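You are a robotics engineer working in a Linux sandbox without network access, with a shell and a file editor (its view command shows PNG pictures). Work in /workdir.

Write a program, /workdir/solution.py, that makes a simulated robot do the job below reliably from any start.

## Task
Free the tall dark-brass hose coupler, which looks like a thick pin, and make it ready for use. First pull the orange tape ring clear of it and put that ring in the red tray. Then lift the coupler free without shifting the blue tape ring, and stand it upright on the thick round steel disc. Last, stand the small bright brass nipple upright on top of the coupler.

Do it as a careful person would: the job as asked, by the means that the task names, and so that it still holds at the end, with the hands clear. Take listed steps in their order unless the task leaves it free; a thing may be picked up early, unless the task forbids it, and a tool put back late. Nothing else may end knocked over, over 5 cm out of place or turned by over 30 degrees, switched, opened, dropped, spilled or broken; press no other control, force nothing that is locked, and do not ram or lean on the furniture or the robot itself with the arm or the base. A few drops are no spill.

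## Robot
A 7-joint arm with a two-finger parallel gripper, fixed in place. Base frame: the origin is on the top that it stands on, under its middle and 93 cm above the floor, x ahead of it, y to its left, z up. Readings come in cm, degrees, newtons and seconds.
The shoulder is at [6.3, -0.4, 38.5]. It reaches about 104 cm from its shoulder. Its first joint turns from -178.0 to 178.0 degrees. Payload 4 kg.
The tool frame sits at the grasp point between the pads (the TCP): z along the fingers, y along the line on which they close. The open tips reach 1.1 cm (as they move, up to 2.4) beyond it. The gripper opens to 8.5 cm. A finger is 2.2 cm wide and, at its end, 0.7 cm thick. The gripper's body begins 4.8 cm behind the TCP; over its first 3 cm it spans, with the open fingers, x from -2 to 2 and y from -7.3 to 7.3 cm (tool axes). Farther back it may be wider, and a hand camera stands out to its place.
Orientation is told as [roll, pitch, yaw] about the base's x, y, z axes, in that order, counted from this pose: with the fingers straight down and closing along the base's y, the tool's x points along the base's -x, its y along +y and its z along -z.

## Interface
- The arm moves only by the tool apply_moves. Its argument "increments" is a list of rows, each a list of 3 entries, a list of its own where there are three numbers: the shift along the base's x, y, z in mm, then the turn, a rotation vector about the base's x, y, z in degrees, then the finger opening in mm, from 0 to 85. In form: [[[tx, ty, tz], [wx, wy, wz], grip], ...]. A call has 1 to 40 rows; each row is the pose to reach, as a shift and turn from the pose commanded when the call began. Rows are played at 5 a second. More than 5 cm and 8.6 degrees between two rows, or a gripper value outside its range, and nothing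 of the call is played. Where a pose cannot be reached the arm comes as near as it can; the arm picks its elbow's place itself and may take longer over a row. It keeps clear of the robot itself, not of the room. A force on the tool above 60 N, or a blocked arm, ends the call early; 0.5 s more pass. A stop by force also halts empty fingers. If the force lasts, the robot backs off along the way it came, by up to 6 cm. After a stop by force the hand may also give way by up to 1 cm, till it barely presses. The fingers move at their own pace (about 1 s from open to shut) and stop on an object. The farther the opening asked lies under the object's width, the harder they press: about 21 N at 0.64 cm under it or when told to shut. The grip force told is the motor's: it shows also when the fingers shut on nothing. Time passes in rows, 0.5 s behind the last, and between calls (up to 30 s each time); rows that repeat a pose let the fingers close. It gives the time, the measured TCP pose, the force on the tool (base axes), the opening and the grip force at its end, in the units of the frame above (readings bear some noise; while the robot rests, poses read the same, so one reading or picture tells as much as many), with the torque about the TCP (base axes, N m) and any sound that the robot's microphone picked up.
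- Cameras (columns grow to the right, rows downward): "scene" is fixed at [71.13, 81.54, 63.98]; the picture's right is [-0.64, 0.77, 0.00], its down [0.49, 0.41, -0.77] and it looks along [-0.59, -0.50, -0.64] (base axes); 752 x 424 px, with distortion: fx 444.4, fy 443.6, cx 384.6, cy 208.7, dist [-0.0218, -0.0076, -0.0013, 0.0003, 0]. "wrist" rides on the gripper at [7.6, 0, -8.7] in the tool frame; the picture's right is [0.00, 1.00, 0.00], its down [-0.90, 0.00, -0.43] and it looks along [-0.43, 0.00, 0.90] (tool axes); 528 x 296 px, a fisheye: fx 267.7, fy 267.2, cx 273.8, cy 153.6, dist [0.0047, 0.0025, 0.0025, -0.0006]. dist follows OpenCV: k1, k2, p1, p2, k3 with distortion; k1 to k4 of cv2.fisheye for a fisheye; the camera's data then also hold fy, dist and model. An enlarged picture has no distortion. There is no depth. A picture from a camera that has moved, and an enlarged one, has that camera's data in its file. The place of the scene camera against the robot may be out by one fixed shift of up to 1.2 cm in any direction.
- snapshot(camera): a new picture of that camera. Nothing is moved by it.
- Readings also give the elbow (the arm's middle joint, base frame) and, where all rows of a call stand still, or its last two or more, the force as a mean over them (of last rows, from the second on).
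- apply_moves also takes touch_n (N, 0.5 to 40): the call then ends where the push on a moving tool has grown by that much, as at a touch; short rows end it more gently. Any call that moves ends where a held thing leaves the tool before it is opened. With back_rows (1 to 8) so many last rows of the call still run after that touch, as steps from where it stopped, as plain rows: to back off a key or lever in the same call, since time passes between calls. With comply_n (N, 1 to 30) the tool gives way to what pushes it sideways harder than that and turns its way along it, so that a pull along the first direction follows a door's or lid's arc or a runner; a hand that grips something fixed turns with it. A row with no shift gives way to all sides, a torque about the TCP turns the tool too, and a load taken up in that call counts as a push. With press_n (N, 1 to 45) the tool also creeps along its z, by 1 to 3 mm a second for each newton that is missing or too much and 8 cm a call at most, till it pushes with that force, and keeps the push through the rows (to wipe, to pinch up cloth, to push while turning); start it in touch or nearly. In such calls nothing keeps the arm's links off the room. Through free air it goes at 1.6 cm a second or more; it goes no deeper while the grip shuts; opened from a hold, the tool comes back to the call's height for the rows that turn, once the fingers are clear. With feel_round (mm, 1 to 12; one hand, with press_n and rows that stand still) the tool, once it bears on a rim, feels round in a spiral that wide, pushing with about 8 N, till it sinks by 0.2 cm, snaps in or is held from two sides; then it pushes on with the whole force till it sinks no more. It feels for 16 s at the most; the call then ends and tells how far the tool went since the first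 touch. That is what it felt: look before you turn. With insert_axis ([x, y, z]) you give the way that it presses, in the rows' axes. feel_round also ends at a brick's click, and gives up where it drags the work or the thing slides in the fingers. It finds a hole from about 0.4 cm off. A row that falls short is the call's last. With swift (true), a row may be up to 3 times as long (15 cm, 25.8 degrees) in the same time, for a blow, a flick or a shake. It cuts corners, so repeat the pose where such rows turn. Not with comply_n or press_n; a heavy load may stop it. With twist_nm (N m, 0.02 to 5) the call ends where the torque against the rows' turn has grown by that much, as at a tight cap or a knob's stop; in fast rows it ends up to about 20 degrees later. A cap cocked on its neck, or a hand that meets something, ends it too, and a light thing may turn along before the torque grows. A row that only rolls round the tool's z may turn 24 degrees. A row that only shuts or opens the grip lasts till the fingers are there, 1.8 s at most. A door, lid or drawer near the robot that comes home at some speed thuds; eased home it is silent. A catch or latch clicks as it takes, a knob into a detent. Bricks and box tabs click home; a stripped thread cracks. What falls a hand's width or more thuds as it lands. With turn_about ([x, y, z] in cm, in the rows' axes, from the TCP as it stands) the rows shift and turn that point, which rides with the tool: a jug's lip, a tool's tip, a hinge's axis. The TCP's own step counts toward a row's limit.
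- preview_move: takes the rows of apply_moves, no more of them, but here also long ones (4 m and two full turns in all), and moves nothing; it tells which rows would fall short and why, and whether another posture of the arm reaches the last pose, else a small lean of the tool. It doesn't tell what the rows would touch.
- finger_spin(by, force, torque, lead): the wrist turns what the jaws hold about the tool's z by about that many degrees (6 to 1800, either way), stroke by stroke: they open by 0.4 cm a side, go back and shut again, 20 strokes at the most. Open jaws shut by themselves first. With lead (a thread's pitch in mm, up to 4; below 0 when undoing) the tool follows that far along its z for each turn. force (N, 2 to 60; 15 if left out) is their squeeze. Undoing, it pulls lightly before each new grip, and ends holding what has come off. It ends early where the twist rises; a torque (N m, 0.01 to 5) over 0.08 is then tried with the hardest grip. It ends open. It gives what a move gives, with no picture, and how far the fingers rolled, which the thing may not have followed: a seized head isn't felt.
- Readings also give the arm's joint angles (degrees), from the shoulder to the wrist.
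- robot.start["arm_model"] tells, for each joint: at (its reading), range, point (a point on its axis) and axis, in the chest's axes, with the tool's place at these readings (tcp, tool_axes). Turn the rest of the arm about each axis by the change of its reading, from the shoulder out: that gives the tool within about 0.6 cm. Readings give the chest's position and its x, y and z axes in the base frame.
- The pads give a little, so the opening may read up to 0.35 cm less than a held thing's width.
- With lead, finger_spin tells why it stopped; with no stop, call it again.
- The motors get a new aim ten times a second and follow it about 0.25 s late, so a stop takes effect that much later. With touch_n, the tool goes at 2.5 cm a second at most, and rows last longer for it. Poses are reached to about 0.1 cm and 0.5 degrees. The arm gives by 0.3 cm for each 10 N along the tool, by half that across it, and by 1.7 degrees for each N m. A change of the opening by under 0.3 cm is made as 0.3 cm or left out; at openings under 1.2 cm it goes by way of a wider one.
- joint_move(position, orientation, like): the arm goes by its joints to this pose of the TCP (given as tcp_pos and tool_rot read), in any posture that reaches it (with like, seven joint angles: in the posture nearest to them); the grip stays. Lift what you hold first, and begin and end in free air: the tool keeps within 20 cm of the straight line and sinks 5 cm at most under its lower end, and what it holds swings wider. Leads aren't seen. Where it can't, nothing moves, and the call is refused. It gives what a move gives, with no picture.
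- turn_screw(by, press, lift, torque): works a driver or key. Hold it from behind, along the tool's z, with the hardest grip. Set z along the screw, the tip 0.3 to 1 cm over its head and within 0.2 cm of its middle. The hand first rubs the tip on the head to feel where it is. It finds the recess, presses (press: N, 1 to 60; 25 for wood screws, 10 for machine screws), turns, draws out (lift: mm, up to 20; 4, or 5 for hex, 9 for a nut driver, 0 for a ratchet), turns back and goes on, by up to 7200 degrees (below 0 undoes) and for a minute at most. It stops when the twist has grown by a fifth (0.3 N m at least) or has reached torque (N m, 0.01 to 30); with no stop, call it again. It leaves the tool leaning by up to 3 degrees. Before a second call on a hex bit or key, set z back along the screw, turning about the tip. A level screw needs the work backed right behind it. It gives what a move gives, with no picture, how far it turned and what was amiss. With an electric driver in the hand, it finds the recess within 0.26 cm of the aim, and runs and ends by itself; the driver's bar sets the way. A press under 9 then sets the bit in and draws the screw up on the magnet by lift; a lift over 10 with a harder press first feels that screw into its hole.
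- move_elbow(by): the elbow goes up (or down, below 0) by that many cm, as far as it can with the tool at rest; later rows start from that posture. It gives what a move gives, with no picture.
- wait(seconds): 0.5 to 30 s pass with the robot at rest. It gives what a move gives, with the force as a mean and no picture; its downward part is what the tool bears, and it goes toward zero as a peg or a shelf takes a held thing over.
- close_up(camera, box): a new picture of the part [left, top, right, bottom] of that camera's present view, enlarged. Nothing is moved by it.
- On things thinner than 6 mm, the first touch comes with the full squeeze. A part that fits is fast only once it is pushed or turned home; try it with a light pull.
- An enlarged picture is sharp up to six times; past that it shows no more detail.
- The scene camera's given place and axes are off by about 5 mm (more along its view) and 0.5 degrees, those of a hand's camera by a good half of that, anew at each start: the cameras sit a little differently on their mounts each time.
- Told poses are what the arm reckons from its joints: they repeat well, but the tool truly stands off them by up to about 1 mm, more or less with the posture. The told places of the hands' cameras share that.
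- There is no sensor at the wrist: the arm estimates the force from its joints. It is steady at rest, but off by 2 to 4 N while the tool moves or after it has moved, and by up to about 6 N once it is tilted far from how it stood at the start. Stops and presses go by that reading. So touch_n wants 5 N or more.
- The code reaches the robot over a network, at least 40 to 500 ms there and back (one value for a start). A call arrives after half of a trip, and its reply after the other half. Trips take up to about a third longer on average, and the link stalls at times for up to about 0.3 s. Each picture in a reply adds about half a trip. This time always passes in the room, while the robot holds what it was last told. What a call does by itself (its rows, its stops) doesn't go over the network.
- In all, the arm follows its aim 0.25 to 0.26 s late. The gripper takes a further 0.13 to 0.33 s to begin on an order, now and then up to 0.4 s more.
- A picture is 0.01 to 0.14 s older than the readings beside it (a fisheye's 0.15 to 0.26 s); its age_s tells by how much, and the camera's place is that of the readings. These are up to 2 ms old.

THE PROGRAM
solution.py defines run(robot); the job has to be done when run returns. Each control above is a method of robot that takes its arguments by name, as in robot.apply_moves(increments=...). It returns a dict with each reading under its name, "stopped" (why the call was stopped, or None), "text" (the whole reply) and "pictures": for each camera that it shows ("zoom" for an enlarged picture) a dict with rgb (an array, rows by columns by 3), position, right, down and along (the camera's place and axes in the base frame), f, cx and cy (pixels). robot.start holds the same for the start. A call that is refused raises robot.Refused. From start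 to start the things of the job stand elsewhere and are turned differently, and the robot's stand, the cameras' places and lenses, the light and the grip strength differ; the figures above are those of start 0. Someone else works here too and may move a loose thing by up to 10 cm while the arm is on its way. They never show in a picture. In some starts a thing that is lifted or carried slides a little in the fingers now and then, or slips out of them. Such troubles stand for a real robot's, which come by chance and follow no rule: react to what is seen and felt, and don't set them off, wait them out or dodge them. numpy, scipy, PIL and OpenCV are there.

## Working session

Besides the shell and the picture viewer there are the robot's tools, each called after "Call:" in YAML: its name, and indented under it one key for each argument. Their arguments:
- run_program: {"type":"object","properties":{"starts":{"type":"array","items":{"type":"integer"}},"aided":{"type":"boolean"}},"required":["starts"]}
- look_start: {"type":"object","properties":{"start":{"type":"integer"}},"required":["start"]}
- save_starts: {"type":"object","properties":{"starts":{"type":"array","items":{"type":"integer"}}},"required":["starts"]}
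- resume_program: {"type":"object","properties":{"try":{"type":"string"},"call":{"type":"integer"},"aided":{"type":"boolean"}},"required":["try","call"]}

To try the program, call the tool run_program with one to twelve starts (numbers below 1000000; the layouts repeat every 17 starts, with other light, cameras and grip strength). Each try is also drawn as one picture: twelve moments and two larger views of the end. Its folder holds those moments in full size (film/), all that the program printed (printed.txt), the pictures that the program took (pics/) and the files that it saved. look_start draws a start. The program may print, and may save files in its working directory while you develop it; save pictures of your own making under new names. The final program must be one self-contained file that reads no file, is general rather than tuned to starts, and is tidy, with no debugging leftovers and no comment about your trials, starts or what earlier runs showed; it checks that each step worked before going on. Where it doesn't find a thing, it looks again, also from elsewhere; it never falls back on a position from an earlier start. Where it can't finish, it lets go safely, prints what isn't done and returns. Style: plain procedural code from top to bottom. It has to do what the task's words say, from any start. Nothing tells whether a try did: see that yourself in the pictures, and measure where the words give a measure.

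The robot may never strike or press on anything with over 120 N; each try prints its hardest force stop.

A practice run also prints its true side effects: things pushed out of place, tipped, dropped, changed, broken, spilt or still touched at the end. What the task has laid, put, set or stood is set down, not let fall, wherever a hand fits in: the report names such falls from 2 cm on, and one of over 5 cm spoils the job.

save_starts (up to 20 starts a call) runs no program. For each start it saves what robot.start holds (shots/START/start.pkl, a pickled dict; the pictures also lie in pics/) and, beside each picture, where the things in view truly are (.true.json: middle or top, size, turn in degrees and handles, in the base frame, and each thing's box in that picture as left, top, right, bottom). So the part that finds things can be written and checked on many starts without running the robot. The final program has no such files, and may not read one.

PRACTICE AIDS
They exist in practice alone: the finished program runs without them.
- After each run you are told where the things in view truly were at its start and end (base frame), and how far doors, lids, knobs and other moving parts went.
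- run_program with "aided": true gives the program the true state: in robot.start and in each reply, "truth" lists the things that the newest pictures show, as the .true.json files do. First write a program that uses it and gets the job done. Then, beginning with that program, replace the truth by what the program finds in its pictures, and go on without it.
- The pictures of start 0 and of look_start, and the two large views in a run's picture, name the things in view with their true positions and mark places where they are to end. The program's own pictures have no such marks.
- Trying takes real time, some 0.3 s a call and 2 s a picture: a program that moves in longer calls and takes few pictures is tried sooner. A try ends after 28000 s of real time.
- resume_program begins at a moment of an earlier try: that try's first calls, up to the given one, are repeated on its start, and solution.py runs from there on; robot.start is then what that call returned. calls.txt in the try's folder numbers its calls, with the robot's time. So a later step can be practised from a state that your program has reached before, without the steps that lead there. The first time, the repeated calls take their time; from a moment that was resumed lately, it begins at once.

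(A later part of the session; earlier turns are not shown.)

```bash
cd /workdir && sed -n 760,1160p solution.py
```

```text
            if not travel(job, stance):
                return False
            rest(job)
            job["views"].append(picture(job, "wrist"))
            return True
    return False


def spot_from_above(job, name, point, swing=0):
    return look_at(job, point, swing) and search(job, "wrist", name)


def find(job, name):
    """Finds the thing with the hand camera: where it was, where the scene camera shows it, or round about."""
    known = job["things"]
    last = known.get(name)
    for swing in (0, 50, -50):
        if last and spot_from_above(job, name, last[0], swing):
            return True
        known.pop(name, None)
        if search(job, "scene", name) and spot_from_above(job, name, known[name][0], swing):
            return True
        known.pop(name, None)
        if last:
            known[name] = last
    view = camera_now(job, "scene")
    aim = view["position"] - view["along"] * view["position"][2] / view["along"][2]
    outward = bearing(np.mean([pose[0] for pose in known.values()] or [aim], axis=0) - job["shoulder"])
    return any(spot_from_above(job, name, job["shoulder"] + reach * direction(outward + swing))
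               for swing in (0, -22, 22) for reach in (52, 74))


# ---------------------------------------------------------------- choosing grips

def cost_of(option):
    return option[0]


def awkwardness(job, name, stance, width, opening):
    """How close the hand comes to anything at this stance and on its way there. Infinite where it can't be."""
    if not (reachable(job, stance) and reachable(job, backed_off(stance))):
        return np.inf
    points = np.vstack([hand_points(stance, width), hand_points(stance, opening),
                        hand_points(backed_off(stance), opening)])
    room = np.append(gaps(job, points, name), points[:, 2].min())
    if room.min() < 0.1:
        return np.inf
    crowding = 2 * np.sum(np.maximum(1.5 - room, 0) ** 2) + np.sum(CLUTTER - points[in_clutter(job, points), 2]) / 40
    return crowding + overreach(job, stance)


def upright_lean(grasp):
    """The lean of the hand at which the thing in it stands upright."""
    x, _, z = grasp["in hand"][1][:, 2]
    return np.degrees(np.arctan2(x, -z))


def goal_spot(job, goal):
    return job["things"][goal][0] + UP * (TRAY_FLOOR if goal == "tray" else height(goal))


def placing(name, grasp, heading, lean, spot):
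    """The stance in which the held thing rests on the spot."""
    axes = tool_pose([0, 0, 0, heading, lean])[1]
    foot = resting(name, axes @ grasp["in hand"][1], spot)[0]
    return np.array([*(foot - axes @ grasp["in hand"][0]), heading, lean])


def plan_place(job, name, grasp, lean, spots, present):
    """The best stance to set the thing on one of the spots, with its cost, for a hand now at the present heading.
    A thing that is laid on its side should leave room for the grip that will stand it up."""
    best = np.inf, None
    for spot in spots:
        outward = bearing(spot - job["shoulder"])
        headings = outward + np.arange(-150, 151, 10)
        biases = np.abs(headings - present) / 90 + np.abs(headings - outward) * (1 / 150 + max(lean - 35, 0) / 400)
        for bias, heading in sorted(zip(biases, headings)):
            if bias >= best[0]:
                break
            stance = placing(name, grasp, heading, lean, spot)
            cost = bias + awkwardness(job, name, stance, grasp["width"], grasp["opening"])
            axis = tool_pose(stance)[1] @ grasp["in hand"][1][:, 2]
            if cost < best[0] and axis[2] < 0.7:
                swing = wrap(bearing(axis) - outward)
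                regrasp = np.array([*(spot + 3.5 * UP), outward + swing, BACK_LEAN])
                cost += abs(swing) / 45 + min(awkwardness(job, name, regrasp, 3.0, 5.0), 12)
            best = min(best, (cost, stance), key=cost_of)
    return best


def pads_above(stance, width, level):
    """Whether the pads' lowest corner is clear of that level."""
    lean = np.radians(stance[4])
    return stance[2] - tip(width) * np.cos(lean) - 1.1 * abs(np.sin(lean)) > level + 0.11


def skew(pose, grasp, heading):
    """The angle by which closing fingers turn a lying thing, as they bring it into line with themselves."""
    return 0 if standing(pose) else wrap(2 * (heading - bearing(pose[1][:, 2]) - 90 * grasp["ends"])) / 2


def taking(name, pose, grasp, heading, lean):
    """The stance in which the grasp takes the thing, and the pose that the thing then has in the hand."""
    axes, pose = tool_pose([0, 0, 0, heading, lean])[1], turned(name, pose, UP * skew(pose, grasp, heading))
    x, _, z = pose[1][:, 2] @ axes
    along = grasp["at"] or grasp["above"] + 1.1 * abs(x) + grasp["aside"] * x - grasp["depth"] * z
    on_pads = grasp["aside"], grasp["beside"], tip(grasp["width"]) - grasp["depth"]
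    position = to_base(pose, along * UP) - axes @ on_pads
    return np.array([*position, heading, lean]), (to_own((position, axes), pose[0]), axes.T @ pose[1])


def grasps(job, name):
    """All ways to take the thing as it stands or lies, with the pads clear of what it rests on.
    Its axis crosses the pads at some depth from their ends, in their middle or aside from it."""
    pose = job["things"][name]
    outward, floor = bearing(pose[0] - job["shoulder"]), corners(name, pose)[:, 2].min()
    for kind in GRIPS[name]:
        if not kind["tilts"][0] <= tilt(pose) <= kind["tilts"][1]:
            continue
        sides = bearing(pose[1][:, 2]) - outward + 90 * kind["ends"] + np.array([0, 22, -22, 180, 202, 158])
        swings = np.arange(-150, 151, 15) if standing(pose) else wrap(sides)
        for swing, lean, aside in product(swings, range(-40, 71, 2 if kind["at"] else 5), (0, -0.66, 0.66)):
            for depth in (1.0, 0.75, 0.55, 0.42):
                bias = abs(swing) / 90 + abs(skew(pose, kind, outward + swing)) / 8
                bias += kind["bias"] + 8 * (1 - depth) + 2 * abs(aside)
                grasp = dict(kind, depth=depth, aside=aside, bias=bias)
                grasp["stance"], grasp["in hand"] = taking(name, pose, grasp, outward + swing, lean)
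                if not reachable(job, grasp["stance"]):
                    break
                if pads_above(grasp["stance"], kind["width"], floor):
                    yield grasp


def free_spots(job, name):
    """A few places on the bare mat with room for the thing."""
    foot = job["things"][name][0]
    spots = foot * (1, 1, 0) + MAT * UP + grid(35, 1.0)
    spots = spots[np.abs(np.linalg.norm((spots - job["shoulder"])[:, :2], axis=1) - 56) < 12]
    around = grid(size(name) + 3, 0.7)
    bare = np.any([read(colour_mask(view, "mat"), project(view, spots[:, None] + around))
                   for view in job["views"][-4:]], axis=0)
    nearness = size(name) + 3.5 - np.linalg.norm(around, axis=1)
    merit = -(~bare * nearness ** 2).mean(axis=1) - 0.002 * np.linalg.norm(spots - foot, axis=1)
    merit[gaps(job, spots[:, None] + UP, name).min(axis=0) < size(name) + 1] = -np.inf
    chosen = []
    while len(chosen) < 3 and merit.max(initial=-np.inf) > -1.5:
        chosen.append(spots[merit.argmax()])
        merit[np.linalg.norm(spots - chosen[-1], axis=1) < 3] = -np.inf
    return chosen


def final_leans(name, grasp, slant):
    """The leans within the hand's range at which the held thing can be set down, tilted by the slant."""
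    if grasp["ends"]:
        return [grasp["stance"][4]] if slant else []
    leans = {wrap(upright_lean(grasp) + side * slant) for side in (1, -1)}
    return [lean for lean in leans if -45 <= lean <= STEEPEST[name]
            and pads_above(placing(name, grasp, 0, lean, np.zeros(3)), grasp["width"], 0)]


def plan_pick(job, name, spots, slant):
    """The best grasp with which the thing can also be set on one of the spots, tilted by the slant."""
    pose, possible, plans = job["things"][name], [], []
    options = [(grasp["bias"] + abs(lean - (0 if slant else LEANS[name])) / 12, dict(grasp, lean=lean))
               for grasp in grasps(job, name) for lean in final_leans(name, grasp, slant)]
    for bias, grasp in sorted(options, key=cost_of):
        if len(possible) == 200:
            break
        if distance(SHAPES[name], to_own(pose, hand_points(grasp["stance"], grasp["opening"]))).min() > 0.3:
            cost = bias + awkwardness(job, name, grasp["stance"], grasp["width"], grasp["opening"])
            possible += [(cost, grasp)] if np.isfinite(cost) else []
    for cost, grasp in sorted(possible, key=cost_of)[:40]:
        if len(plans) < 6:
            more, final = plan_place(job, name, grasp, grasp["lean"], spots, grasp["stance"][3])
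            plans += [(cost + more, final, grasp)] if np.isfinite(more) else []
    for _, final, grasp in sorted(plans, key=cost_of):
        stance = grasp["stance"]
        if arm_can_do(job, [backed_off(stance), stance, shifted(stance, 6 * UP), shifted(final, 3 * UP), final]):
            return grasp
    return None


# ---------------------------------------------------------------- the job

def let_go(job, opening):
    job["held"] = None
    set_grip(job, opening)
    move(job, [backed_off(job["stance"])], GUARD)
    rest(job)


def pick(job, name, grasp):
    """Takes the thing, after a last look at it from close by."""
    planned = middle(name, job["things"][name])
    set_grip(job, grasp["opening"])
    if not travel(job, backed_off(grasp["stance"])):
        return False
    rest(job)
    if not track(job, name, 1.2) or np.linalg.norm(middle(name, job["things"][name]) - planned) > 1.2:
        return False
    stance, in_hand = taking(name, job["things"][name], grasp, *grasp["stance"][3:])
    if not move(job, [backed_off(stance), stance], 9, pace=0.5):
        if np.linalg.norm(job["stance"][:3] - stance[:3]) > 0.5:
            let_go(job, grasp["opening"])
            return False
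        move(job, [shifted(job["stance"], 0.2 * UP)])
    set_grip(job, grasp["width"] - 1.2)
    job["done"].discard(name)
    if not -0.5 < job["width"] - grasp["width"] < 1.1:
        let_go(job, grasp["opening"])
        return False
    grasp["in hand"] = in_hand[0] + to_own(job["tool"], stance[:3]) * (1, 0, 1), in_hand[1]
    job["held"] = name, grasp["in hand"]
    return True


def check_hold(job, grasp):
    """Measures how the thing sits in the fingers, as it may have slid."""
    name, axes = job["held"][0], job["tool"][1]
    pose = job["things"][name]
    pic, others = picture(job, "wrist", middle(name, pose), size(name) + 0.8), occluders(job, name)
    if pic is None:
        return
    shifts = grid(0.9, 0.1, axes.T[[0, 2]])
    for vectors in (np.outer(SPINS[name][0], pose[1][:, 2]), np.outer(range(-18, 19, 6), axes[:, 1])):
        pose = best_fit(pic, name, [turned(name, pose, vector) for vector in vectors], others, 0.08, shifts)[0]
    pose, quality = refine(pic, name, SHAPES[name], pose, others, [0.3] * 3 + [3.0] * 3, 0.2)
    if accept(job, name, pose, quality):
        grasp["in hand"] = to_own(job["tool"], pose[0]), axes.T @ pose[1]
        job["held"] = name, grasp["in hand"]


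def lower(job, stance):
    """Carries the held thing over the stance and lowers it until it bears on something at about that height."""
    if not travel(job, shifted(stance, UP)):
        return False
    for _ in range(4):
        before = job["stance"][2]
        if move(job, [shifted(stance, -0.8 * UP)], 6, pace=0.2) or not job["held"]:
            return False
        if job["stance"][2] - stance[2] < 0.35 or before - job["stance"][2] < 0.1:
            return job["stance"][2] - stance[2] < 0.9
    return False


def place(job, grasp, goal):
    """Carries the held thing to its goal, looks at both again from close by, and sets it down upright."""
    name = job["held"][0]
    for _ in range(5):
        spot = goal_spot(job, goal)
        stance = plan_place(job, name, grasp, upright_lean(grasp), [spot], job["stance"][3])[1]
        if stance is None or not job["held"]:
            return False
        waiting = np.array([*(stance[:3] - 3.5 * direction(stance[3])), stance[3], np.clip(stance[4], 0, 45)])
        waiting[2] = max(stance[2] + 1.5, safe_height(job, waiting), safe_height(job, stance))
        if not travel(job, waiting):
            continue
        rest(job)
        if not (search(job, "wrist", goal) or find(job, goal)) or tilt(job["things"][goal]) > 10:
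            return False
        if job["held"] and np.linalg.norm(goal_spot(job, goal) - spot) < 1.5:
            check_hold(job, grasp)
            if lower(job, placing(name, grasp, stance[3], upright_lean(grasp), goal_spot(job, goal))):
                return True
    return False


def put_aside(job, grasp, lean):
    """Lowers the held thing onto a free part of the mat, else back where it was taken from, else straight down."""
    name = job["held"][0]
    aside = plan_place(job, name, grasp, lean, free_spots(job, name), job["stance"][3])[1]
    if not any(job["held"] and lower(job, stance) for stance in (aside, grasp["stance"]) if stance is not None):
        set_down(job)


def set_down(job):
    """Lowers the held thing straight down until it bears on something."""
    if job["held"]:
        lowest = corners(job["held"][0], job["things"][job["held"][0]])[:, 2].min()
        move(job, [shifted(job["stance"], -(lowest + 0.3) * UP)], 6, pace=0.3)


def in_place(job, name, goal):
    known = job["things"]
    if name not in known or goal not in known:
        return False
    offset = to_own((goal_spot(job, goal), known[goal][1]), known[name][0])
    return tilt(known[name]) < 10 and np.all(np.abs(offset) < TOLERANCES[name])


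def plan_aside(job, name):
    """A grasp with which the thing can be stood on the mat, or else laid there."""
    spots = free_spots(job, name)
    return plan_pick(job, name, spots, 0) or plan_pick(job, name, spots, min(tilt(job["things"][name]), 100))


def move_aside(job, name):
    """Moves the thing to a free part of the mat. False where there is no grasp for that."""
    grasp = plan_aside(job, name)
    if grasp and pick(job, name, grasp):
        put_aside(job, grasp, grasp["lean"])
        let_go(job, grasp["opening"])
    return grasp is not None


def blocked_by_coupler(job, name):
    """Whether the thing is the nipple and could be taken if the coupler were out of the way."""
    others = {other: pose for other, pose in job["things"].items() if other != "coupler"}
    return name == "nipple" and plan_aside(dict(job, things=others), name) is not None


def neighbours(job, name):
    known = job["things"]
    return {other for other in known if other != name and name in known
            and np.linalg.norm(known[other][0] - known[name][0]) < radius(other) + 6}


def transfer(job, name, goal):
    """One attempt at a step. False where there is no direct way to the goal: the thing is then, if it can be
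    taken at all, moved to a free part of the mat for the next attempt."""
    former = neighbours(job, name)
    if not (find(job, goal) and find(job, name)) or tilt(job["things"][goal]) > 10:
        return False
    for other in sorted((former | neighbours(job, name)) - {goal}):
        search(job, "wrist", other)
    grasp = plan_pick(job, name, [goal_spot(job, goal)], 0)
    if not grasp:
        if not move_aside(job, name) and blocked_by_coupler(job, name):
            if find(job, "coupler") and move_aside(job, "coupler") and find(job, "coupler") and find(job, name):
                move_aside(job, name)
        return False
    if pick(job, name, grasp):
        placed = place(job, grasp, goal)
        if job["held"] and not placed:
            put_aside(job, grasp, grasp["stance"][4])
        let_go(job, grasp["opening"])
        if placed and (track(job, name, 1.0) or find(job, name)) and in_place(job, name, goal):
            job["done"].add(name)
    return True


def undone(job):
    return [(name, goal) for name, goal in STEPS if not (name in job["done"] and in_place(job, name, goal))]


def survey(job):
    """Finds the things. The coupler and the blue ring are taken to be under the orange ring until they are seen."""
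    calibrated = calibrate(job)
    for name in ("tray", "ring", "disc", "nipple"):
        search(job, "scene", name)
    if not find(job, "ring"):
        return False
    if not calibrated:
        calibrate(job)
    foot, axes = job["things"]["ring"]
    job["things"]["coupler"] = job["things"]["blue ring"] = foot - height("blue ring") * UP, axes
    return True


def inspect(job):
    """Looks once more at all that was set down."""
    for names in (("coupler", "nipple", "disc"), ("ring", "tray")):
        looking = look_at(job, job["things"][names[0]][0], leans=(45, 35, 25))
        for name in names:
            if not (looking and search(job, "wrist", name) or find(job, name)):
                job["done"].discard(name)


def work(job):
    """Attempts the first step that isn't done until all are, or until several in a row find no direct way."""
    dead_ends = 0
    for _ in range(ATTEMPTS):
        dead_ends = 0 if transfer(job, *undone(job)[0]) else dead_ends + 1
        straighten(job)
        if not undone(job):
            inspect(job)
        if not undone(job) or dead_ends == 5:
            return


def run(robot):
    start = robot.start
    shoulder = np.array(start["chest position"]) + start["arm_model"]["point"][1] @ np.array(start["chest axes"])
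    heading = bearing(start["tcp_pos"] - shoulder) + start["joint angles"][6]
    job = {"robot": robot, "shoulder": shoulder, "stance": np.array([0, 0, 0, heading, 0]), "grip": 8.5,
           "held": None, "things": {}, "views": [], "done": set(), "camera error": np.zeros(3)}
    note(job, start)
    job["first tool"] = job["tool"]
    try:
        if survey(job):
            work(job)
    except robot.Refused as refusal:
        print(f"The robot refused a call: {refusal}")
        if job["held"]:
            set_down(job)
            let_go(job, min(job["width"] + 2, 8.5))
    move(job, [shifted(job["stance"], max(LOOK + 5 - job["stance"][2], 0) * UP)], GUARD)
    for name, goal in undone(job):
        print(f"Not done: the {name} is not set down on the {goal}.")
```

Call:
run_program:
  starts: [210,211,212,213,214,215,216,217,218,219,220,221]

```text
start 210: the program ran to its end; ended at 256 s after 144 calls; force stops 0; side effects: none; picture: runs/019_start210/film.png
truly, at the start (base frame, cm): nineteen millimetre orange insulating tape middle [19.8, 55.2, 4.2], turned -45.0 degrees; red sorting tray middle [2.8, 55.2, 2.1], turned -45.0 degrees; hose coupler middle [19.8, 55.2, 3.8], turned -45.0 degrees; steel flange middle [31.4, 68.2, 1.7], turned -45.0 degrees; hose nipple middle [40.7, 73.0, 1.5], turned -44.0 degrees; thirty millimetre blue insulating tape middle [19.8, 55.2, 1.8], turned -45.0 degrees; battery pack middle [-8.1, 32.9, 4.6], turned 45.0 degrees; repair mat middle [16.2, 63.6, 0.2], turned -43.0 degrees; battery holder middle [-8.1, 32.9, 1.0], turned 45.0 degrees; strap buckle middle [22.0, 67.6, 1.0], turned -35.0 degrees; black cable middle [3.2, 79.8, 0.5]; battery charger middle [-29.0, 43.1, 3.0], turned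 45.0 degrees; first bench drawer middle [10.9, 56.3, -14.0], slid to 0.0 (shut 0.0, open 39.7)
truly, at the end (base frame, cm): nineteen millimetre orange insulating tape middle [2.8, 55.2, 1.7], turned -37.0 degrees; red sorting tray middle [2.8, 55.2, 2.1], turned -45.0 degrees; hose coupler middle [31.6, 68.4, 6.6], turned -50.0 degrees; steel flange middle [31.4, 68.3, 1.7], turned -45.0 degrees; hose nipple middle [31.7, 68.5, 11.6], turned -44.0 degrees; thirty millimetre blue insulating tape middle [19.8, 55.2, 1.8], turned -45.0 degrees; battery pack middle [-8.1, 32.9, 4.6], turned 45.0 degrees; battery holder middle [-8.1, 32.9, 1.0], turned 45.0 degrees; repair mat middle [16.2, 63.6, 0.2], turned -43.0 degrees; strap buckle middle [22.0, 67.6, 1.0], turned -35.0 degrees; black cable middle [3.2, 79.8, 0.5]; battery charger middle [-29.0, 43.1, 3.0], turned 45.0 degrees; first bench drawer middle [10.9, 56.3, -14.0], slid to 0.0 (shut 0.0, open 39.7); moisture meter middle [-21.7, 23.1, 1.2], turned 135.0 degrees
truly, parts that move: first bench drawer slides from 0 (shut) to 397 (open) mm: 0 at the start, 0 to 0 on the way, 0 at the end; second bench drawer slides from 0 (shut) to 397 (open) mm: 0 at the start, 0 to 0 on the way, 0 at the end; moisture meter switch turns from 0 (shut) to 50 (open) degrees: -0 at the start, -0 to -0 on the way, -0 at the end; third bench drawer slides from 0 (shut) to 397 (open) mm: 0 at the start, 0 to 0 on the way, 0 at the end

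start 211: the program ran to its end; ended at 206 s after 139 calls; force stops 0; side effects: none; picture: runs/019_start211/film.png
truly, at the start (base frame, cm): nineteen millimetre orange insulating tape middle [19.8, 55.2, 4.2], turned -45.0 degrees; red sorting tray middle [2.8, 55.2, 2.1], turned -45.0 degrees; hose coupler middle [19.8, 55.2, 3.8], turned -45.0 degrees; steel flange middle [31.5, 68.2, 1.7], turned -45.0 degrees; hose nipple middle [44.7, 74.8, 1.5], turned -90.0 degrees; thirty millimetre blue insulating tape middle [19.8, 55.2, 1.8], turned -45.0 degrees
truly, at the end (base frame, cm): nineteen millimetre orange insulating tape middle [2.9, 55.2, 1.7], turned -37.0 degrees; red sorting tray middle [2.8, 55.2, 2.1], turned -45.0 degrees; hose coupler middle [31.4, 68.3, 6.6], turned -49.0 degrees; steel flange middle [31.5, 68.2, 1.7], turned -45.0 degrees; hose nipple middle [31.5, 68.4, 11.6], turned -83.0 degrees; thirty millimetre blue insulating tape middle [19.8, 55.2, 1.8], turned -45.0 degrees; battery pack middle [-8.1, 32.9, 4.6], turned 45.0 degrees; battery holder middle [-8.1, 32.9, 1.0], turned 45.0 degrees; repair mat middle [16.3, 63.6, 0.2], turned -43.0 degrees; strap buckle middle [22.1, 67.6, 1.0], turned -35.0 degrees; spot lamp switch middle [-30.7, 57.5, 37.8], turned to 50.0 degrees (shut 0.0, open 50.0); black cable middle [3.2, 79.8, 0.5]; battery charger middle [-29.0, 43.1, 3.0], turned 45.0 degrees; first bench drawer middle [10.9, 56.3, -14.0], slid to 0.0 (shut 0.0, open 39.7); moisture meter middle [-21.7, 23.1, 1.2], turned 135.0 degrees
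truly, parts that move: first bench drawer slides from 0 (shut) to 397 (open) mm: 0 at the start, 0 to 0 on the way, 0 at the end; second bench drawer slides from 0 (shut) to 397 (open) mm: 0 at the start, 0 to 0 on the way, 0 at the end; spot lamp switch turns from 0 (shut) to 50 (open) degrees: 50 at the start, 50 to 50 on the way, 50 at the end; moisture meter switch turns from 0 (shut) to 50 (open) degrees: -0 at the start, -0 to -0 on the way, -0 at the end; third bench drawer slides from 0 (shut) to 397 (open) mm: 0 at the start, 0 to 0 on the way, 0 at the end

start 212: the program ran to its end; ended at 194 s after 139 calls; force stops 0; side effects: none; picture: runs/019_start212/film.png
truly, at the start (base frame, cm): nineteen millimetre orange insulating tape middle [19.8, 55.2, 4.2], turned -45.0 degrees; red sorting tray middle [2.8, 55.2, 2.1], turned -45.0 degrees; hose coupler middle [19.8, 55.2, 3.8], turned -45.0 degrees; steel flange middle [31.4, 68.2, 1.7], turned -45.0 degrees; hose nipple middle [43.9, 74.1, 1.5], turned 102.0 degrees; thirty millimetre blue insulating tape middle [19.8, 55.2, 1.8], turned -45.0 degrees; repair mat middle [16.2, 63.6, 0.2], turned -43.0 degrees; battery pack middle [-8.1, 32.9, 4.6], turned 45.0 degrees; strap buckle middle [22.0, 67.6, 1.0], turned -35.0 degrees; battery holder middle [-8.1, 32.9, 1.0], turned 45.0 degrees
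truly, at the end (base frame, cm): nineteen millimetre orange insulating tape middle [2.7, 55.1, 1.7], turned -37.0 degrees; red sorting tray middle [2.8, 55.2, 2.1], turned -45.0 degrees; hose coupler middle [31.4, 68.2, 6.6], turned -51.0 degrees; steel flange middle [31.4, 68.3, 1.7], turned -45.0 degrees; hose nipple middle [31.4, 68.3, 11.6], turned 109.0 degrees; thirty millimetre blue insulating tape middle [19.8, 55.2, 1.8], turned -45.0 degrees; battery pack middle [-8.1, 32.9, 4.6], turned 45.0 degrees; battery holder middle [-8.1, 32.9, 1.0], turned 45.0 degrees; repair mat middle [16.2, 63.6, 0.2], turned -43.0 degrees; strap buckle middle [22.0, 67.6, 1.0], turned -35.0 degrees; black cable middle [3.2, 79.8, 0.5]; battery charger middle [-29.0, 43.1, 3.0], turned 45.0 degrees; first bench drawer middle [10.9, 56.3, -14.0], slid to 0.0 (shut 0.0, open 39.7); moisture meter switch middle [-18.8, 20.8, 3.2], turned to -0.0 degrees (shut 0.0, open 50.0); moisture meter middle [-21.7, 23.1, 1.2], turned 135.0 degrees
truly, parts that move: first bench drawer slides from 0 (shut) to 397 (open) mm: 0 at the start, 0 to 0 on the way, 0 at the end; second bench drawer slides from 0 (shut) to 397 (open) mm: 0 at the start, 0 to 0 on the way, 0 at the end; moisture meter switch turns from 0 (shut) to 50 (open) degrees: -0 at the start, -0 to -0 on the way, -0 at the end; third bench drawer slides from 0 (shut) to 397 (open) mm: 0 at the start, 0 to 0 on the way, 0 at the end

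start 213: the program ran to its end; ended at 217 s after 122 calls; force stops 0; side effects: none; picture: runs/019_start213/film.png
truly, at the start (base frame, cm): nineteen millimetre orange insulating tape middle [23.3, 58.7, 4.2], turned -45.0 degrees; red sorting tray middle [6.3, 58.7, 2.1], turned -45.0 degrees; hose coupler middle [23.3, 58.7, 3.8], turned -45.0 degrees; steel flange middle [35.0, 71.8, 1.7], turned -45.0 degrees; hose nipple middle [43.0, 76.5, 1.5], turned 115.0 degrees; thirty millimetre blue insulating tape middle [23.3, 58.7, 1.8], turned -45.0 degrees; battery pack middle [-4.6, 36.4, 4.6], turned 45.0 degrees
truly, at the end (base frame, cm): nineteen millimetre orange insulating tape middle [6.3, 58.7, 1.7], turned -38.0 degrees; red sorting tray middle [6.3, 58.7, 2.1], turned -45.0 degrees; hose coupler middle [34.9, 71.9, 6.6], turned -53.0 degrees; steel flange middle [35.0, 71.8, 1.7], turned -45.0 degrees; hose nipple middle [34.8, 72.0, 11.6], turned 119.0 degrees; thirty millimetre blue insulating tape middle [23.3, 58.7, 1.8], turned -45.0 degrees; battery pack middle [-4.6, 36.4, 4.6], turned 45.0 degrees; battery holder middle [-4.6, 36.4, 1.0], turned 45.0 degrees; repair mat middle [19.8, 67.2, 0.2], turned -43.0 degrees; battery charger middle [-25.5, 46.7, 3.0], turned 45.0 degrees; strap buckle middle [25.6, 71.2, 1.0], turned -35.0 degrees; moisture meter middle [-18.1, 26.6, 1.2], turned 135.0 degrees; black cable middle [6.7, 83.3, 0.5]
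truly, parts that move: first bench drawer slides from 0 (shut) to 397 (open) mm: 0 at the start, 0 to 0 on the way, 0 at the end; second bench drawer slides from 0 (shut) to 397 (open) mm: 0 at the start, 0 to 0 on the way, 0 at the end; moisture meter switch turns from 0 (shut) to 50 (open) degrees: -0 at the start, -0 to -0 on the way, -0 at the end

start 214: the program ran to its end; ended at 200 s after 116 calls; force stops 0; side effects: none; picture: runs/019_start214/film.png
truly, at the start (base frame, cm): nineteen millimetre orange insulating tape middle [19.8, 55.2, 4.2], turned -45.0 degrees; red sorting tray middle [2.8, 55.2, 2.1], turned -45.0 degrees; hose coupler middle [19.8, 55.2, 3.8], turned -45.0 degrees; steel flange middle [31.4, 68.2, 1.7], turned -45.0 degrees; hose nipple middle [49.0, 75.0, 1.5], turned 108.0 degrees; thirty millimetre blue insulating tape middle [19.8, 55.2, 1.8], turned -45.0 degrees; repair mat middle [16.2, 63.6, 0.2], turned -43.0 degrees; strap buckle middle [22.0, 67.6, 1.0], turned -35.0 degrees
truly, at the end (base frame, cm): nineteen millimetre orange insulating tape middle [2.7, 55.1, 1.7], turned -37.0 degrees; red sorting tray middle [2.8, 55.2, 2.1], turned -45.0 degrees; hose coupler middle [31.4, 68.2, 6.6], turned -51.0 degrees; steel flange middle [31.4, 68.3, 1.7], turned -45.0 degrees; hose nipple middle [31.4, 68.1, 11.6], turned 101.0 degrees; thirty millimetre blue insulating tape middle [19.8, 55.2, 1.8], turned -45.0 degrees; battery pack middle [-8.1, 32.9, 4.6], turned 45.0 degrees; battery holder middle [-8.1, 32.9, 1.0], turned 45.0 degrees; repair mat middle [16.2, 63.6, 0.2], turned -43.0 degrees; strap buckle middle [22.1, 67.6, 1.0], turned -35.0 degrees; spot lamp switch middle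 [-30.7, 57.5, 37.8], turned to 50.0 degrees (shut 0.0, open 50.0); black cable middle [3.2, 79.8, 0.5]; battery charger middle [-29.0, 43.1, 3.0], turned 45.0 degrees; first bench drawer middle [10.9, 56.3, -14.0], slid to 0.0 (shut 0.0, open 39.7); moisture meter middle [-21.7, 23.1, 1.2], turned 135.0 degrees
truly, parts that move: first bench drawer slides from 0 (shut) to 397 (open) mm: 0 at the start, 0 to 0 on the way, 0 at the end; second bench drawer slides from 0 (shut) to 397 (open) mm: 0 at the start, 0 to 0 on the way, 0 at the end; spot lamp switch turns from 0 (shut) to 50 (open) degrees: 50 at the start, 50 to 50 on the way, 50 at the end; moisture meter switch turns from 0 (shut) to 50 (open) degrees: -0 at the start, -0 to -0 on the way, -0 at the end; third bench drawer slides from 0 (shut) to 397 (open) mm: 0 at the start, 0 to 0 on the way, 0 at the end

start 215: the program ran to its end; ended at 173 s after 116 calls; force stops 0; side effects: none; picture: runs/019_start215/film.png
truly, at the start (base frame, cm): nineteen millimetre orange insulating tape middle [23.3, 58.7, 4.2], turned -45.0 degrees; red sorting tray middle [6.3, 58.7, 2.1], turned -45.0 degrees; hose coupler middle [23.3, 58.7, 3.8], turned -45.0 degrees; steel flange middle [35.0, 71.8, 1.7], turned -45.0 degrees; hose nipple middle [37.0, 60.8, 1.5], turned 115.0 degrees; thirty millimetre blue insulating tape middle [23.3, 58.7, 1.8], turned -45.0 degrees
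truly, at the end (base frame, cm): nineteen millimetre orange insulating tape middle [6.4, 58.7, 1.7], turned -39.0 degrees; red sorting tray middle [6.3, 58.7, 2.1], turned -45.0 degrees; hose coupler middle [35.0, 71.8, 6.6], turned -51.0 degrees; steel flange middle [35.0, 71.8, 1.7], turned -45.0 degrees; hose nipple middle [35.0, 71.9, 11.6], turned 120.0 degrees; thirty millimetre blue insulating tape middle [23.4, 58.7, 1.8], turned -45.0 degrees; battery pack middle [-4.6, 36.4, 4.6], turned 45.0 degrees; battery holder middle [-4.6, 36.4, 1.0], turned 45.0 degrees; repair mat middle [19.8, 67.2, 0.2], turned -43.0 degrees; spot lamp switch middle [-27.2, 61.1, 37.8], turned to 50.0 degrees (shut 0.0, open 50.0); moisture meter switch middle [-15.3, 24.3, 3.2], turned to -0.0 degrees (shut 0.0, open 50.0); battery charger middle [-25.5, 46.7, 3.0], turned 45.0 degrees; strap buckle middle [25.6, 71.2, 1.0], turned -35.0 degrees; moisture meter middle [-18.1, 26.6, 1.2], turned 135.0 degrees; first bench drawer middle [14.4, 59.8, -14.0], slid to 0.0 (shut 0.0, open 39.7); black cable middle [6.7, 83.3, 0.5]
truly, parts that move: first bench drawer slides from 0 (shut) to 397 (open) mm: 0 at the start, 0 to 0 on the way, 0 at the end; second bench drawer slides from 0 (shut) to 397 (open) mm: 0 at the start, 0 to 0 on the way, 0 at the end; spot lamp switch turns from 0 (shut) to 50 (open) degrees: 50 at the start, 50 to 50 on the way, 50 at the end; moisture meter switch turns from 0 (shut) to 50 (open) degrees: -0 at the start, -0 to -0 on the way, -0 at the end; third bench drawer slides from 0 (shut) to 397 (open) mm: 0 at the start, 0 to 0 on the way, 0 at the end

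start 216: the program ran to its end; ended at 240 s after 122 calls; force stops 0; side effects: none; picture: runs/019_start216/film.png
truly, at the start (base frame, cm): nineteen millimetre orange insulating tape middle [23.3, 58.7, 4.2], turned -45.0 degrees; red sorting tray middle [6.3, 58.7, 2.1], turned -45.0 degrees; hose coupler middle [23.3, 58.7, 3.8], turned -45.0 degrees; steel flange middle [35.0, 71.8, 1.7], turned -45.0 degrees; hose nipple middle [55.0, 77.1, 1.5], turned 140.0 degrees; thirty millimetre blue insulating tape middle [23.3, 58.7, 1.8], turned -45.0 degrees; battery pack middle [-4.6, 36.4, 4.6], turned 45.0 degrees
truly, at the end (base frame, cm): nineteen millimetre orange insulating tape middle [6.3, 58.7, 1.7], turned -39.0 degrees; red sorting tray middle [6.3, 58.7, 2.1], turned -45.0 degrees; hose coupler middle [35.1, 71.7, 6.6], turned -51.0 degrees; steel flange middle [35.0, 71.8, 1.7], turned -45.0 degrees; hose nipple middle [35.1, 71.8, 11.6], turned 137.0 degrees; thirty millimetre blue insulating tape middle [23.3, 58.7, 1.8], turned -45.0 degrees; battery pack middle [-4.6, 36.4, 4.6], turned 45.0 degrees; battery holder middle [-4.6, 36.4, 1.0], turned 45.0 degrees; repair mat middle [19.8, 67.2, 0.2], turned -43.0 degrees; moisture meter switch middle [-15.3, 24.3, 3.2], turned to -0.0 degrees (shut 0.0, open 50.0); battery charger middle [-25.5, 46.7, 3.0], turned 45.0 degrees; strap buckle middle [25.6, 71.2, 1.0], turned -35.0 degrees; moisture meter middle [-18.1, 26.6, 1.2], turned 135.0 degrees; first bench drawer middle [14.4, 59.8, -14.0], slid to 0.0 (shut 0.0, open 39.7); black cable middle [6.7, 83.3, 0.5]
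truly, parts that move: first bench drawer slides from 0 (shut) to 397 (open) mm: 0 at the start, 0 to 0 on the way, 0 at the end; second bench drawer slides from 0 (shut) to 397 (open) mm: 0 at the start, 0 to 0 on the way, 0 at the end; moisture meter switch turns from 0 (shut) to 50 (open) degrees: -0 at the start, -0 to -0 on the way, -0 at the end

start 217: the program ran to its end; ended at 172 s after 116 calls; force stops 0; side effects: none; picture: runs/019_start217/film.png
truly, at the start (base frame, cm): nineteen millimetre orange insulating tape middle [19.8, 55.2, 4.2], turned -45.0 degrees; red sorting tray middle [2.8, 55.2, 2.1], turned -45.0 degrees; hose coupler middle [19.8, 55.2, 3.8], turned -45.0 degrees; steel flange middle [31.4, 68.2, 1.7], turned -45.0 degrees; hose nipple middle [45.2, 76.5, 1.5], turned 107.0 degrees; thirty millimetre blue insulating tape middle [19.8, 55.2, 1.8], turned -45.0 degrees; battery pack middle [-8.1, 32.9, 4.6], turned 45.0 degrees; battery charger middle [-29.0, 43.1, 3.0], turned 45.0 degrees; battery holder middle [-8.1, 32.9, 1.0], turned 45.0 degrees; battery charger plug middle [-45.0, 47.8, 13.0], turned 45.0 degrees; moisture meter switch middle [-18.8, 20.8, 3.2], turned to -0.0 degrees (shut 0.0, open 50.0); moisture meter middle [-21.7, 23.1, 1.2], turned 135.0 degrees; battery charger cord middle [-40.3, 47.9, 2.6]; paper tape middle [-46.8, 41.1, 48.1], turned 45.0 degrees; scale tare button middle [-37.6, 24.9, 3.9], slid to -0.0 (shut 0.0, open 0.3)
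truly, at the end (base frame, cm): nineteen millimetre orange insulating tape middle [2.7, 55.1, 1.7], turned -37.0 degrees; red sorting tray middle [2.8, 55.2, 2.1], turned -45.0 degrees; hose coupler middle [31.5, 68.4, 6.6], turned -51.0 degrees; steel flange middle [31.4, 68.2, 1.7], turned -45.0 degrees; hose nipple middle [31.6, 68.4, 11.6], turned 115.0 degrees; thirty millimetre blue insulating tape middle [19.8, 55.2, 1.8], turned -45.0 degrees; battery pack middle [-8.1, 32.9, 4.6], turned 45.0 degrees; battery holder middle [-8.1, 32.9, 1.0], turned 45.0 degrees; repair mat middle [16.2, 63.6, 0.2], turned -43.0 degrees; strap buckle middle [22.0, 67.6, 1.0], turned -35.0 degrees; black cable middle [3.2, 79.8, 0.5]; battery charger middle [-29.0, 43.1, 3.0], turned 45.0 degrees; first bench drawer middle [10.9, 56.3, -14.0], slid to 0.0 (shut 0.0, open 39.7); moisture meter middle [-21.7, 23.1, 1.2], turned 135.0 degrees
truly, parts that move: moisture meter switch turns from 0 (shut) to 50 (open) degrees: -0 at the start, -0 to -0 on the way, -0 at the end; scale tare button slides from 0 (shut) to 3 (open) mm: -0 at the start, -0 to -0 on the way, -0 at the end; first bench drawer slides from 0 (shut) to 397 (open) mm: 0 at the start, 0 to 0 on the way, 0 at the end; second bench drawer slides from 0 (shut) to 397 (open) mm: 0 at the start, 0 to 0 on the way, 0 at the end

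start 218: the program ran to its end; ended at 280 s after 154 calls; force stops 0; side effects: none; picture: runs/019_start218/film.png
truly, at the start (base frame, cm): nineteen millimetre orange insulating tape middle [48.0, 25.0, 4.3], turned -90.0 degrees; red sorting tray middle [27.0, 37.3, 1.9], turned -85.0 degrees; hose coupler middle [48.0, 25.0, 3.8], turned -90.0 degrees; steel flange middle [65.5, 26.0, 1.7], turned -90.0 degrees; hose nipple middle [82.8, 22.4, 1.5], turned -112.0 degrees; thirty millimetre blue insulating tape middle [48.0, 25.0, 1.8], turned -90.0 degrees
truly, at the end (base frame, cm): nineteen millimetre orange insulating tape middle [26.9, 37.4, 1.5], turned -87.0 degrees; red sorting tray middle [27.0, 37.3, 1.9], turned -85.0 degrees; hose coupler middle [65.7, 26.3, 6.6], turned -79.0 degrees; steel flange middle [65.5, 26.0, 1.7], turned -90.0 degrees; hose nipple middle [65.6, 26.4, 11.6], turned 26.0 degrees; thirty millimetre blue insulating tape middle [48.0, 25.0, 1.8], turned -90.0 degrees; battery pack middle [12.5, 29.0, 4.6], turned 0.0 degrees; spot lamp switch middle [14.0, 62.4, 37.8], turned to 50.0 degrees (shut 0.0, open 50.0); battery holder middle [12.5, 29.0, 1.0], turned 0.0 degrees; battery charger middle [5.0, 51.0, 3.0], turned 0.0 degrees; repair mat middle [51.5, 33.5, 0.2], turned -88.0 degrees; black cable middle [53.7, 54.1, 0.5]; strap buckle middle [58.4, 32.2, 1.0], turned -80.0 degrees; moisture meter middle [-4.0, 31.7, 1.2], turned 90.0 degrees; battery charger plug middle [-3.0, 65.6, 13.0], turned 0.0 degrees; first bench drawer middle [42.5, 32.0, -14.0], slid to 0.0 (shut 0.0, open 39.7)
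truly, parts that move: first bench drawer slides from 0 (shut) to 397 (open) mm: 0 at the start, 0 to 0 on the way, 0 at the end; second bench drawer slides from 0 (shut) to 397 (open) mm: 0 at the start, 0 to 0 on the way, 0 at the end; spot lamp switch turns from 0 (shut) to 50 (open) degrees: 50 at the start, 50 to 50 on the way, 50 at the end; moisture meter switch turns from 0 (shut) to 50 (open) degrees: -0 at the start, -0 to -0 on the way, -0 at the end; third bench drawer slides from 0 (shut) to 397 (open) mm: 0 at the start, 0 to 0 on the way, 0 at the end

start 219: the program ran to its end; ended at 203 s after 118 calls; force stops 0; side effects: none; picture: runs/019_start219/film.png
truly, at the start (base frame, cm): nineteen millimetre orange insulating tape middle [16.2, 51.6, 4.2], turned -45.0 degrees; red sorting tray middle [-0.7, 51.6, 2.1], turned -45.0 degrees; hose coupler middle [16.2, 51.6, 3.8], turned -45.0 degrees; steel flange middle [27.9, 64.7, 1.7], turned -45.0 degrees; hose nipple middle [39.0, 65.4, 1.5], turned 54.0 degrees; thirty millimetre blue insulating tape middle [16.2, 51.6, 1.8], turned -45.0 degrees
truly, at the end (base frame, cm): nineteen millimetre orange insulating tape middle [-0.8, 51.6, 1.7], turned -46.0 degrees; red sorting tray middle [-0.7, 51.6, 2.1], turned -45.0 degrees; hose coupler middle [27.8, 64.7, 6.6], turned -53.0 degrees; steel flange middle [27.9, 64.7, 1.7], turned -45.0 degrees; hose nipple middle [27.8, 64.8, 11.6], turned 47.0 degrees; thirty millimetre blue insulating tape middle [16.3, 51.6, 1.8], turned -45.0 degrees; battery pack middle [-11.7, 29.3, 4.6], turned 45.0 degrees; battery holder middle [-11.7, 29.3, 1.0], turned 45.0 degrees; repair mat middle [12.7, 60.1, 0.2], turned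 -43.0 degrees; strap buckle middle [18.5, 64.1, 1.0], turned -35.0 degrees; spot lamp switch middle [-34.2, 54.0, 37.8], turned to 50.0 degrees (shut 0.0, open 50.0); black cable middle [-0.4, 76.2, 0.5]; battery charger middle [-32.5, 39.6, 3.0], turned 45.0 degrees; first bench drawer middle [7.4, 52.7, -14.0], slid to 0.0 (shut 0.0, open 39.7); moisture meter middle [-25.2, 19.5, 1.2], turned 135.0 degrees
truly, parts that move: first bench drawer slides from 0 (shut) to 397 (open) mm: 0 at the start, 0 to 0 on the way, 0 at the end; second bench drawer slides from 0 (shut) to 397 (open) mm: 0 at the start, 0 to 0 on the way, 0 at the end; spot lamp switch turns from 0 (shut) to 50 (open) degrees: 50 at the start, 50 to 50 on the way, 50 at the end; third bench drawer slides from 0 (shut) to 397 (open) mm: 0 at the start, 0 to 0 on the way, 0 at the end

start 220: the program ran to its end; ended at 237 s after 139 calls; force stops 0; side effects: none; picture: runs/019_start220/film.png
truly, at the start (base frame, cm): nineteen millimetre orange insulating tape middle [16.3, 51.6, 4.2], turned -45.0 degrees; red sorting tray middle [1.5, 54.1, 2.1], turned 32.0 degrees; hose coupler middle [16.3, 51.6, 3.8], turned -45.0 degrees; steel flange middle [27.9, 64.7, 1.7], turned -45.0 degrees; hose nipple middle [26.7, 51.2, 1.5], turned 83.0 degrees; thirty millimetre blue insulating tape middle [16.3, 51.6, 1.8], turned -45.0 degrees
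truly, at the end (base frame, cm): nineteen millimetre orange insulating tape middle [1.4, 54.2, 1.7], turned -39.0 degrees; red sorting tray middle [1.5, 54.1, 2.1], turned 32.0 degrees; hose coupler middle [27.9, 64.7, 6.6], turned -51.0 degrees; steel flange middle [27.9, 64.7, 1.7], turned -45.0 degrees; hose nipple middle [27.8, 64.7, 11.6], turned 87.0 degrees; thirty millimetre blue insulating tape middle [16.2, 51.6, 1.8], turned -45.0 degrees; repair mat middle [12.7, 60.1, 0.2], turned -43.0 degrees; battery pack middle [-11.7, 29.3, 4.6], turned 45.0 degrees; strap buckle middle [18.5, 64.1, 1.0], turned -35.0 degrees; battery holder middle [-11.7, 29.3, 1.0], turned 45.0 degrees; black cable middle [-0.3, 76.2, 0.5]; spot lamp switch middle [-34.2, 54.0, 37.8], turned to 50.0 degrees (shut 0.0, open 50.0); first bench drawer middle [7.4, 52.7, -14.0], slid to 0.0 (shut 0.0, open 39.7); battery charger middle [-32.5, 39.6, 3.0], turned 45.0 degrees
truly, parts that move: first bench drawer slides from 0 (shut) to 397 (open) mm: 0 at the start, 0 to 0 on the way, 0 at the end; second bench drawer slides from 0 (shut) to 397 (open) mm: 0 at the start, 0 to 0 on the way, 0 at the end; spot lamp switch turns from 0 (shut) to 50 (open) degrees: 50 at the start, 50 to 50 on the way, 50 at the end; moisture meter switch turns from 0 (shut) to 50 (open) degrees: -0 at the start, -0 to -0 on the way, -0 at the end; third bench drawer slides from 0 (shut) to 397 (open) mm: 0 at the start, 0 to 0 on the way, 0 at the end

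start 221: the program ran to its end; ended at 185 s after 125 calls; force stops 0; side effects: none; picture: runs/019_start221/film.png
truly, at the start (base frame, cm): nineteen millimetre orange insulating tape middle [16.2, 51.6, 4.2], turned -45.0 degrees; red sorting tray middle [-0.7, 51.6, 2.1], turned -45.0 degrees; hose coupler middle [16.2, 51.6, 3.8], turned -45.0 degrees; steel flange middle [27.9, 64.7, 1.7], turned -45.0 degrees; hose nipple middle [35.0, 69.1, 1.5], turned -99.0 degrees; thirty millimetre blue insulating tape middle [16.2, 51.6, 1.8], turned -45.0 degrees; battery pack middle [-11.7, 29.3, 4.6], turned 45.0 degrees; battery holder middle [-11.7, 29.3, 1.0], turned 45.0 degrees; battery charger middle [-32.5, 39.6, 3.0], turned 45.0 degrees; battery charger plug middle [-48.5, 44.3, 13.0], turned 45.0 degrees; moisture meter switch middle [-22.4, 17.2, 3.2], turned to -0.0 degrees (shut 0.0, open 50.0); moisture meter middle [-25.2, 19.5, 1.2], turned 135.0 degrees; battery charger cord middle [-43.8, 44.4, 2.6]; repair mat middle [12.7, 60.1, 0.2], turned -43.0 degrees
truly, at the end (base frame, cm): nineteen millimetre orange insulating tape middle [-0.8, 51.6, 1.7], turned -46.0 degrees; red sorting tray middle [-0.7, 51.6, 2.1], turned -45.0 degrees; hose coupler middle [28.0, 64.8, 6.6], turned -53.0 degrees; steel flange middle [27.9, 64.7, 1.7], turned -45.0 degrees; hose nipple middle [27.9, 64.8, 11.6], turned -95.0 degrees; thirty millimetre blue insulating tape middle [16.2, 51.6, 1.8], turned -45.0 degrees; battery pack middle [-11.7, 29.3, 4.6], turned 45.0 degrees; battery holder middle [-11.7, 29.3, 1.0], turned 45.0 degrees; repair mat middle [12.7, 60.1, 0.2], turned -43.0 degrees; strap buckle middle [18.5, 64.1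, 1.0], turned -35.0 degrees; black cable middle [-0.4, 76.2, 0.5]; battery charger middle [-32.5, 39.6, 3.0], turned 45.0 degrees; first bench drawer middle [7.4, 52.7, -14.0], slid to 0.0 (shut 0.0, open 39.7); moisture meter middle [-25.2, 19.5, 1.2], turned 135.0 degrees
truly, parts that move: moisture meter switch turns from 0 (shut) to 50 (open) degrees: -0 at the start, -0 to -0 on the way, -0 at the end; first bench drawer slides from 0 (shut) to 397 (open) mm: 0 at the start, 0 to 0 on the way, 0 at the end; second bench drawer slides from 0 (shut) to 397 (open) mm: 0 at the start, 0 to 0 on the way, 0 at the end; third bench drawer slides from 0 (shut) to 397 (open) mm: 0 at the start, 0 to 0 on the way, 0 at the end
```

```bash
cd /workdir && cp solution.py good_019.py && for s in 210 211 212 213 214 215 216 217 218 219 220 221; do echo "== $s: $(cat runs/019_start$s/printed.txt | head -5)"; done; ls runs/019_start218; head -20 runs/019_start218/calls.txt | cut -c1-220; grep -c . runs/019_start2*/calls.txt
```

```text
== 210: 
== 211: 
== 212: 
== 213: 
== 214: 
== 215: 
== 216: 
== 217: 
== 218: 
== 219: 
== 220: 
== 221: 
calls.txt
film
film.png
pics
printed.txt
solution.py
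1 1.4 s apply_moves
2 1.5 s close_up
3 6.9 s snapshot
4 8.5 s close_up
5 8.8 s snapshot
6 9.2 s close_up
7 9.5 s snapshot
8 10.3 s close_up
9 10.7 s snapshot
10 12.8 s close_up
11 18.2 s apply_moves
12 21.0 s apply_moves
13 22.1 s apply_moves
14 23.2 s wait
15 23.4 s snapshot
16 23.6 s close_up
17 26.3 s apply_moves
18 27.3 s apply_moves
19 28.5 s wait
20 28.6 s snapshot
runs/019_start210/calls.txt:144
runs/019_start211/calls.txt:139
runs/019_start212/calls.txt:139
runs/019_start213/calls.txt:122
runs/019_start214/calls.txt:116
runs/019_start215/calls.txt:116
runs/019_start216/calls.txt:122
runs/019_start217/calls.txt:116
runs/019_start218/calls.txt:154
runs/019_start219/calls.txt:118
runs/019_start220/calls.txt:139
runs/019_start221/calls.txt:125
```

View /workdir/runs/019_start218/film.png

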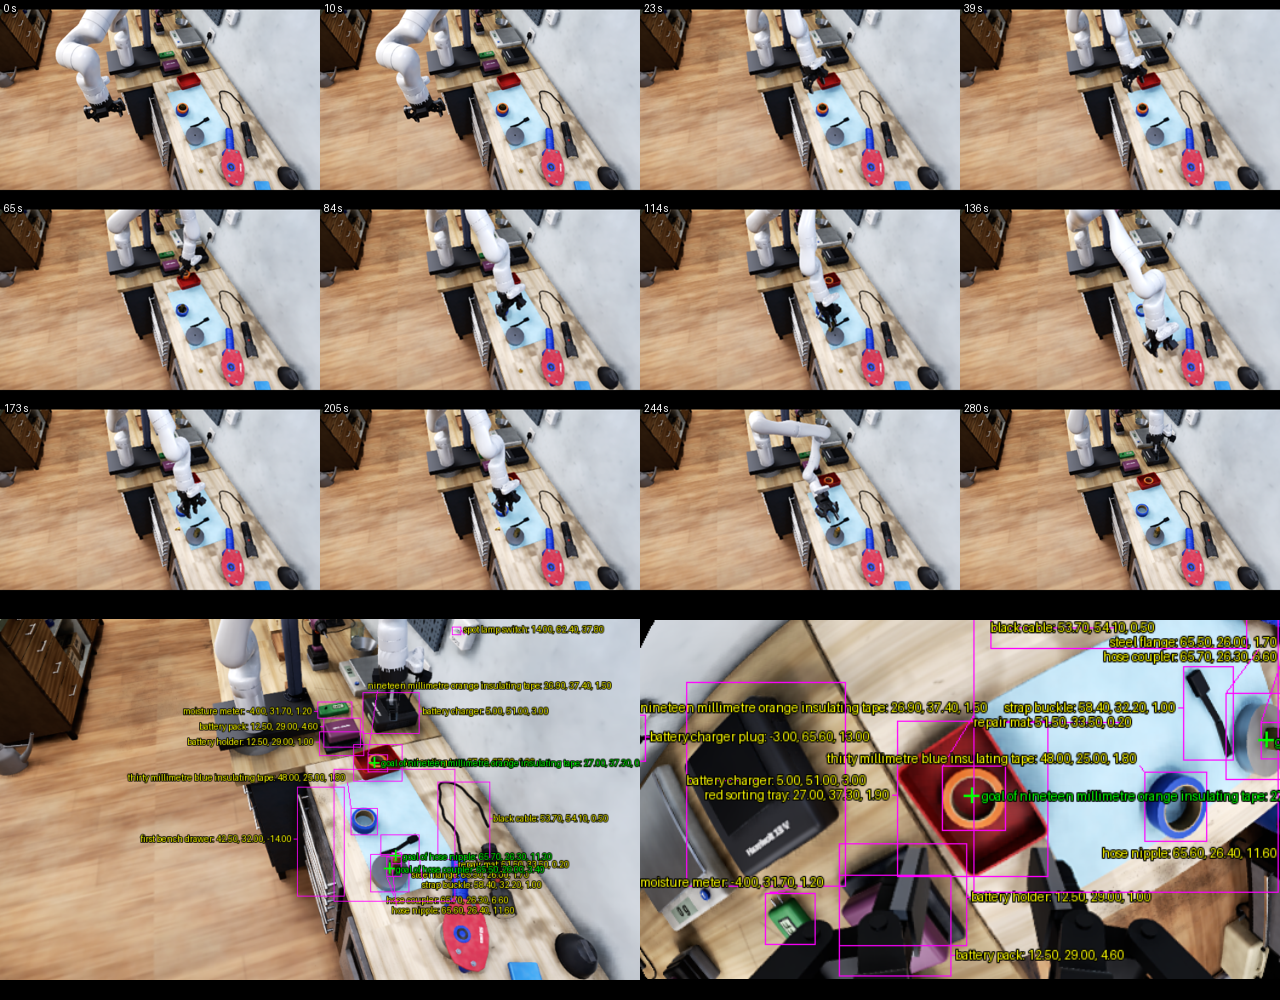

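```bash
cd /workdir && ls runs/019_start218/pics | head -8; ls runs/019_start218/pics | wc -l; cat > sheet.py <<'E'
import sys,glob,os,cv2,numpy as np
run=sys.argv[1]; lo=int(sys.argv[2]) if len(sys.argv)>2 else 0; hi=int(sys.argv[3]) if len(sys.argv)>3 else 999
fs=sorted(glob.glob(f'runs/{run}/pics/*.png')+glob.glob(f'runs/{run}/pics/*.jpg'))
T=[]
for f in fs:
    n=int(os.path.basename(f).split('_')[0])
    if not lo<=n<=hi: continue
    im=cv2.imread(f); h,w=im.shape[:2]; s=min(190/w,150/h)
    im=cv2.resize(im,(int(w*s),int(h*s)),interpolation=cv2.INTER_AREA)
    t=np.zeros((152,192,3),np.uint8); t[:im.shape[0],:im.shape[1]]=im
    cv2.putText(t,os.path.basename(f)[:-4],(2,12),0,0.42,(0,255,255),1)
    T.append(t)
while len(T)%8: T.append(np.zeros_like(T[0]))
cv2.imwrite(f'sheet_{run}.png',np.vstack([np.hstack(T[i:i+8]) for i in range(0,len(T),8)]))
print(len(T))
E
for s in 218 210 211 212 220; do python3 sheet.py 019_start$s; done
```

```text
000_scene.json
000_scene.png
000_wrist.json
000_wrist.png
002_zoom.json
002_zoom.png
003_scene.json
003_scene.png
122
64
64
56
72
56
```

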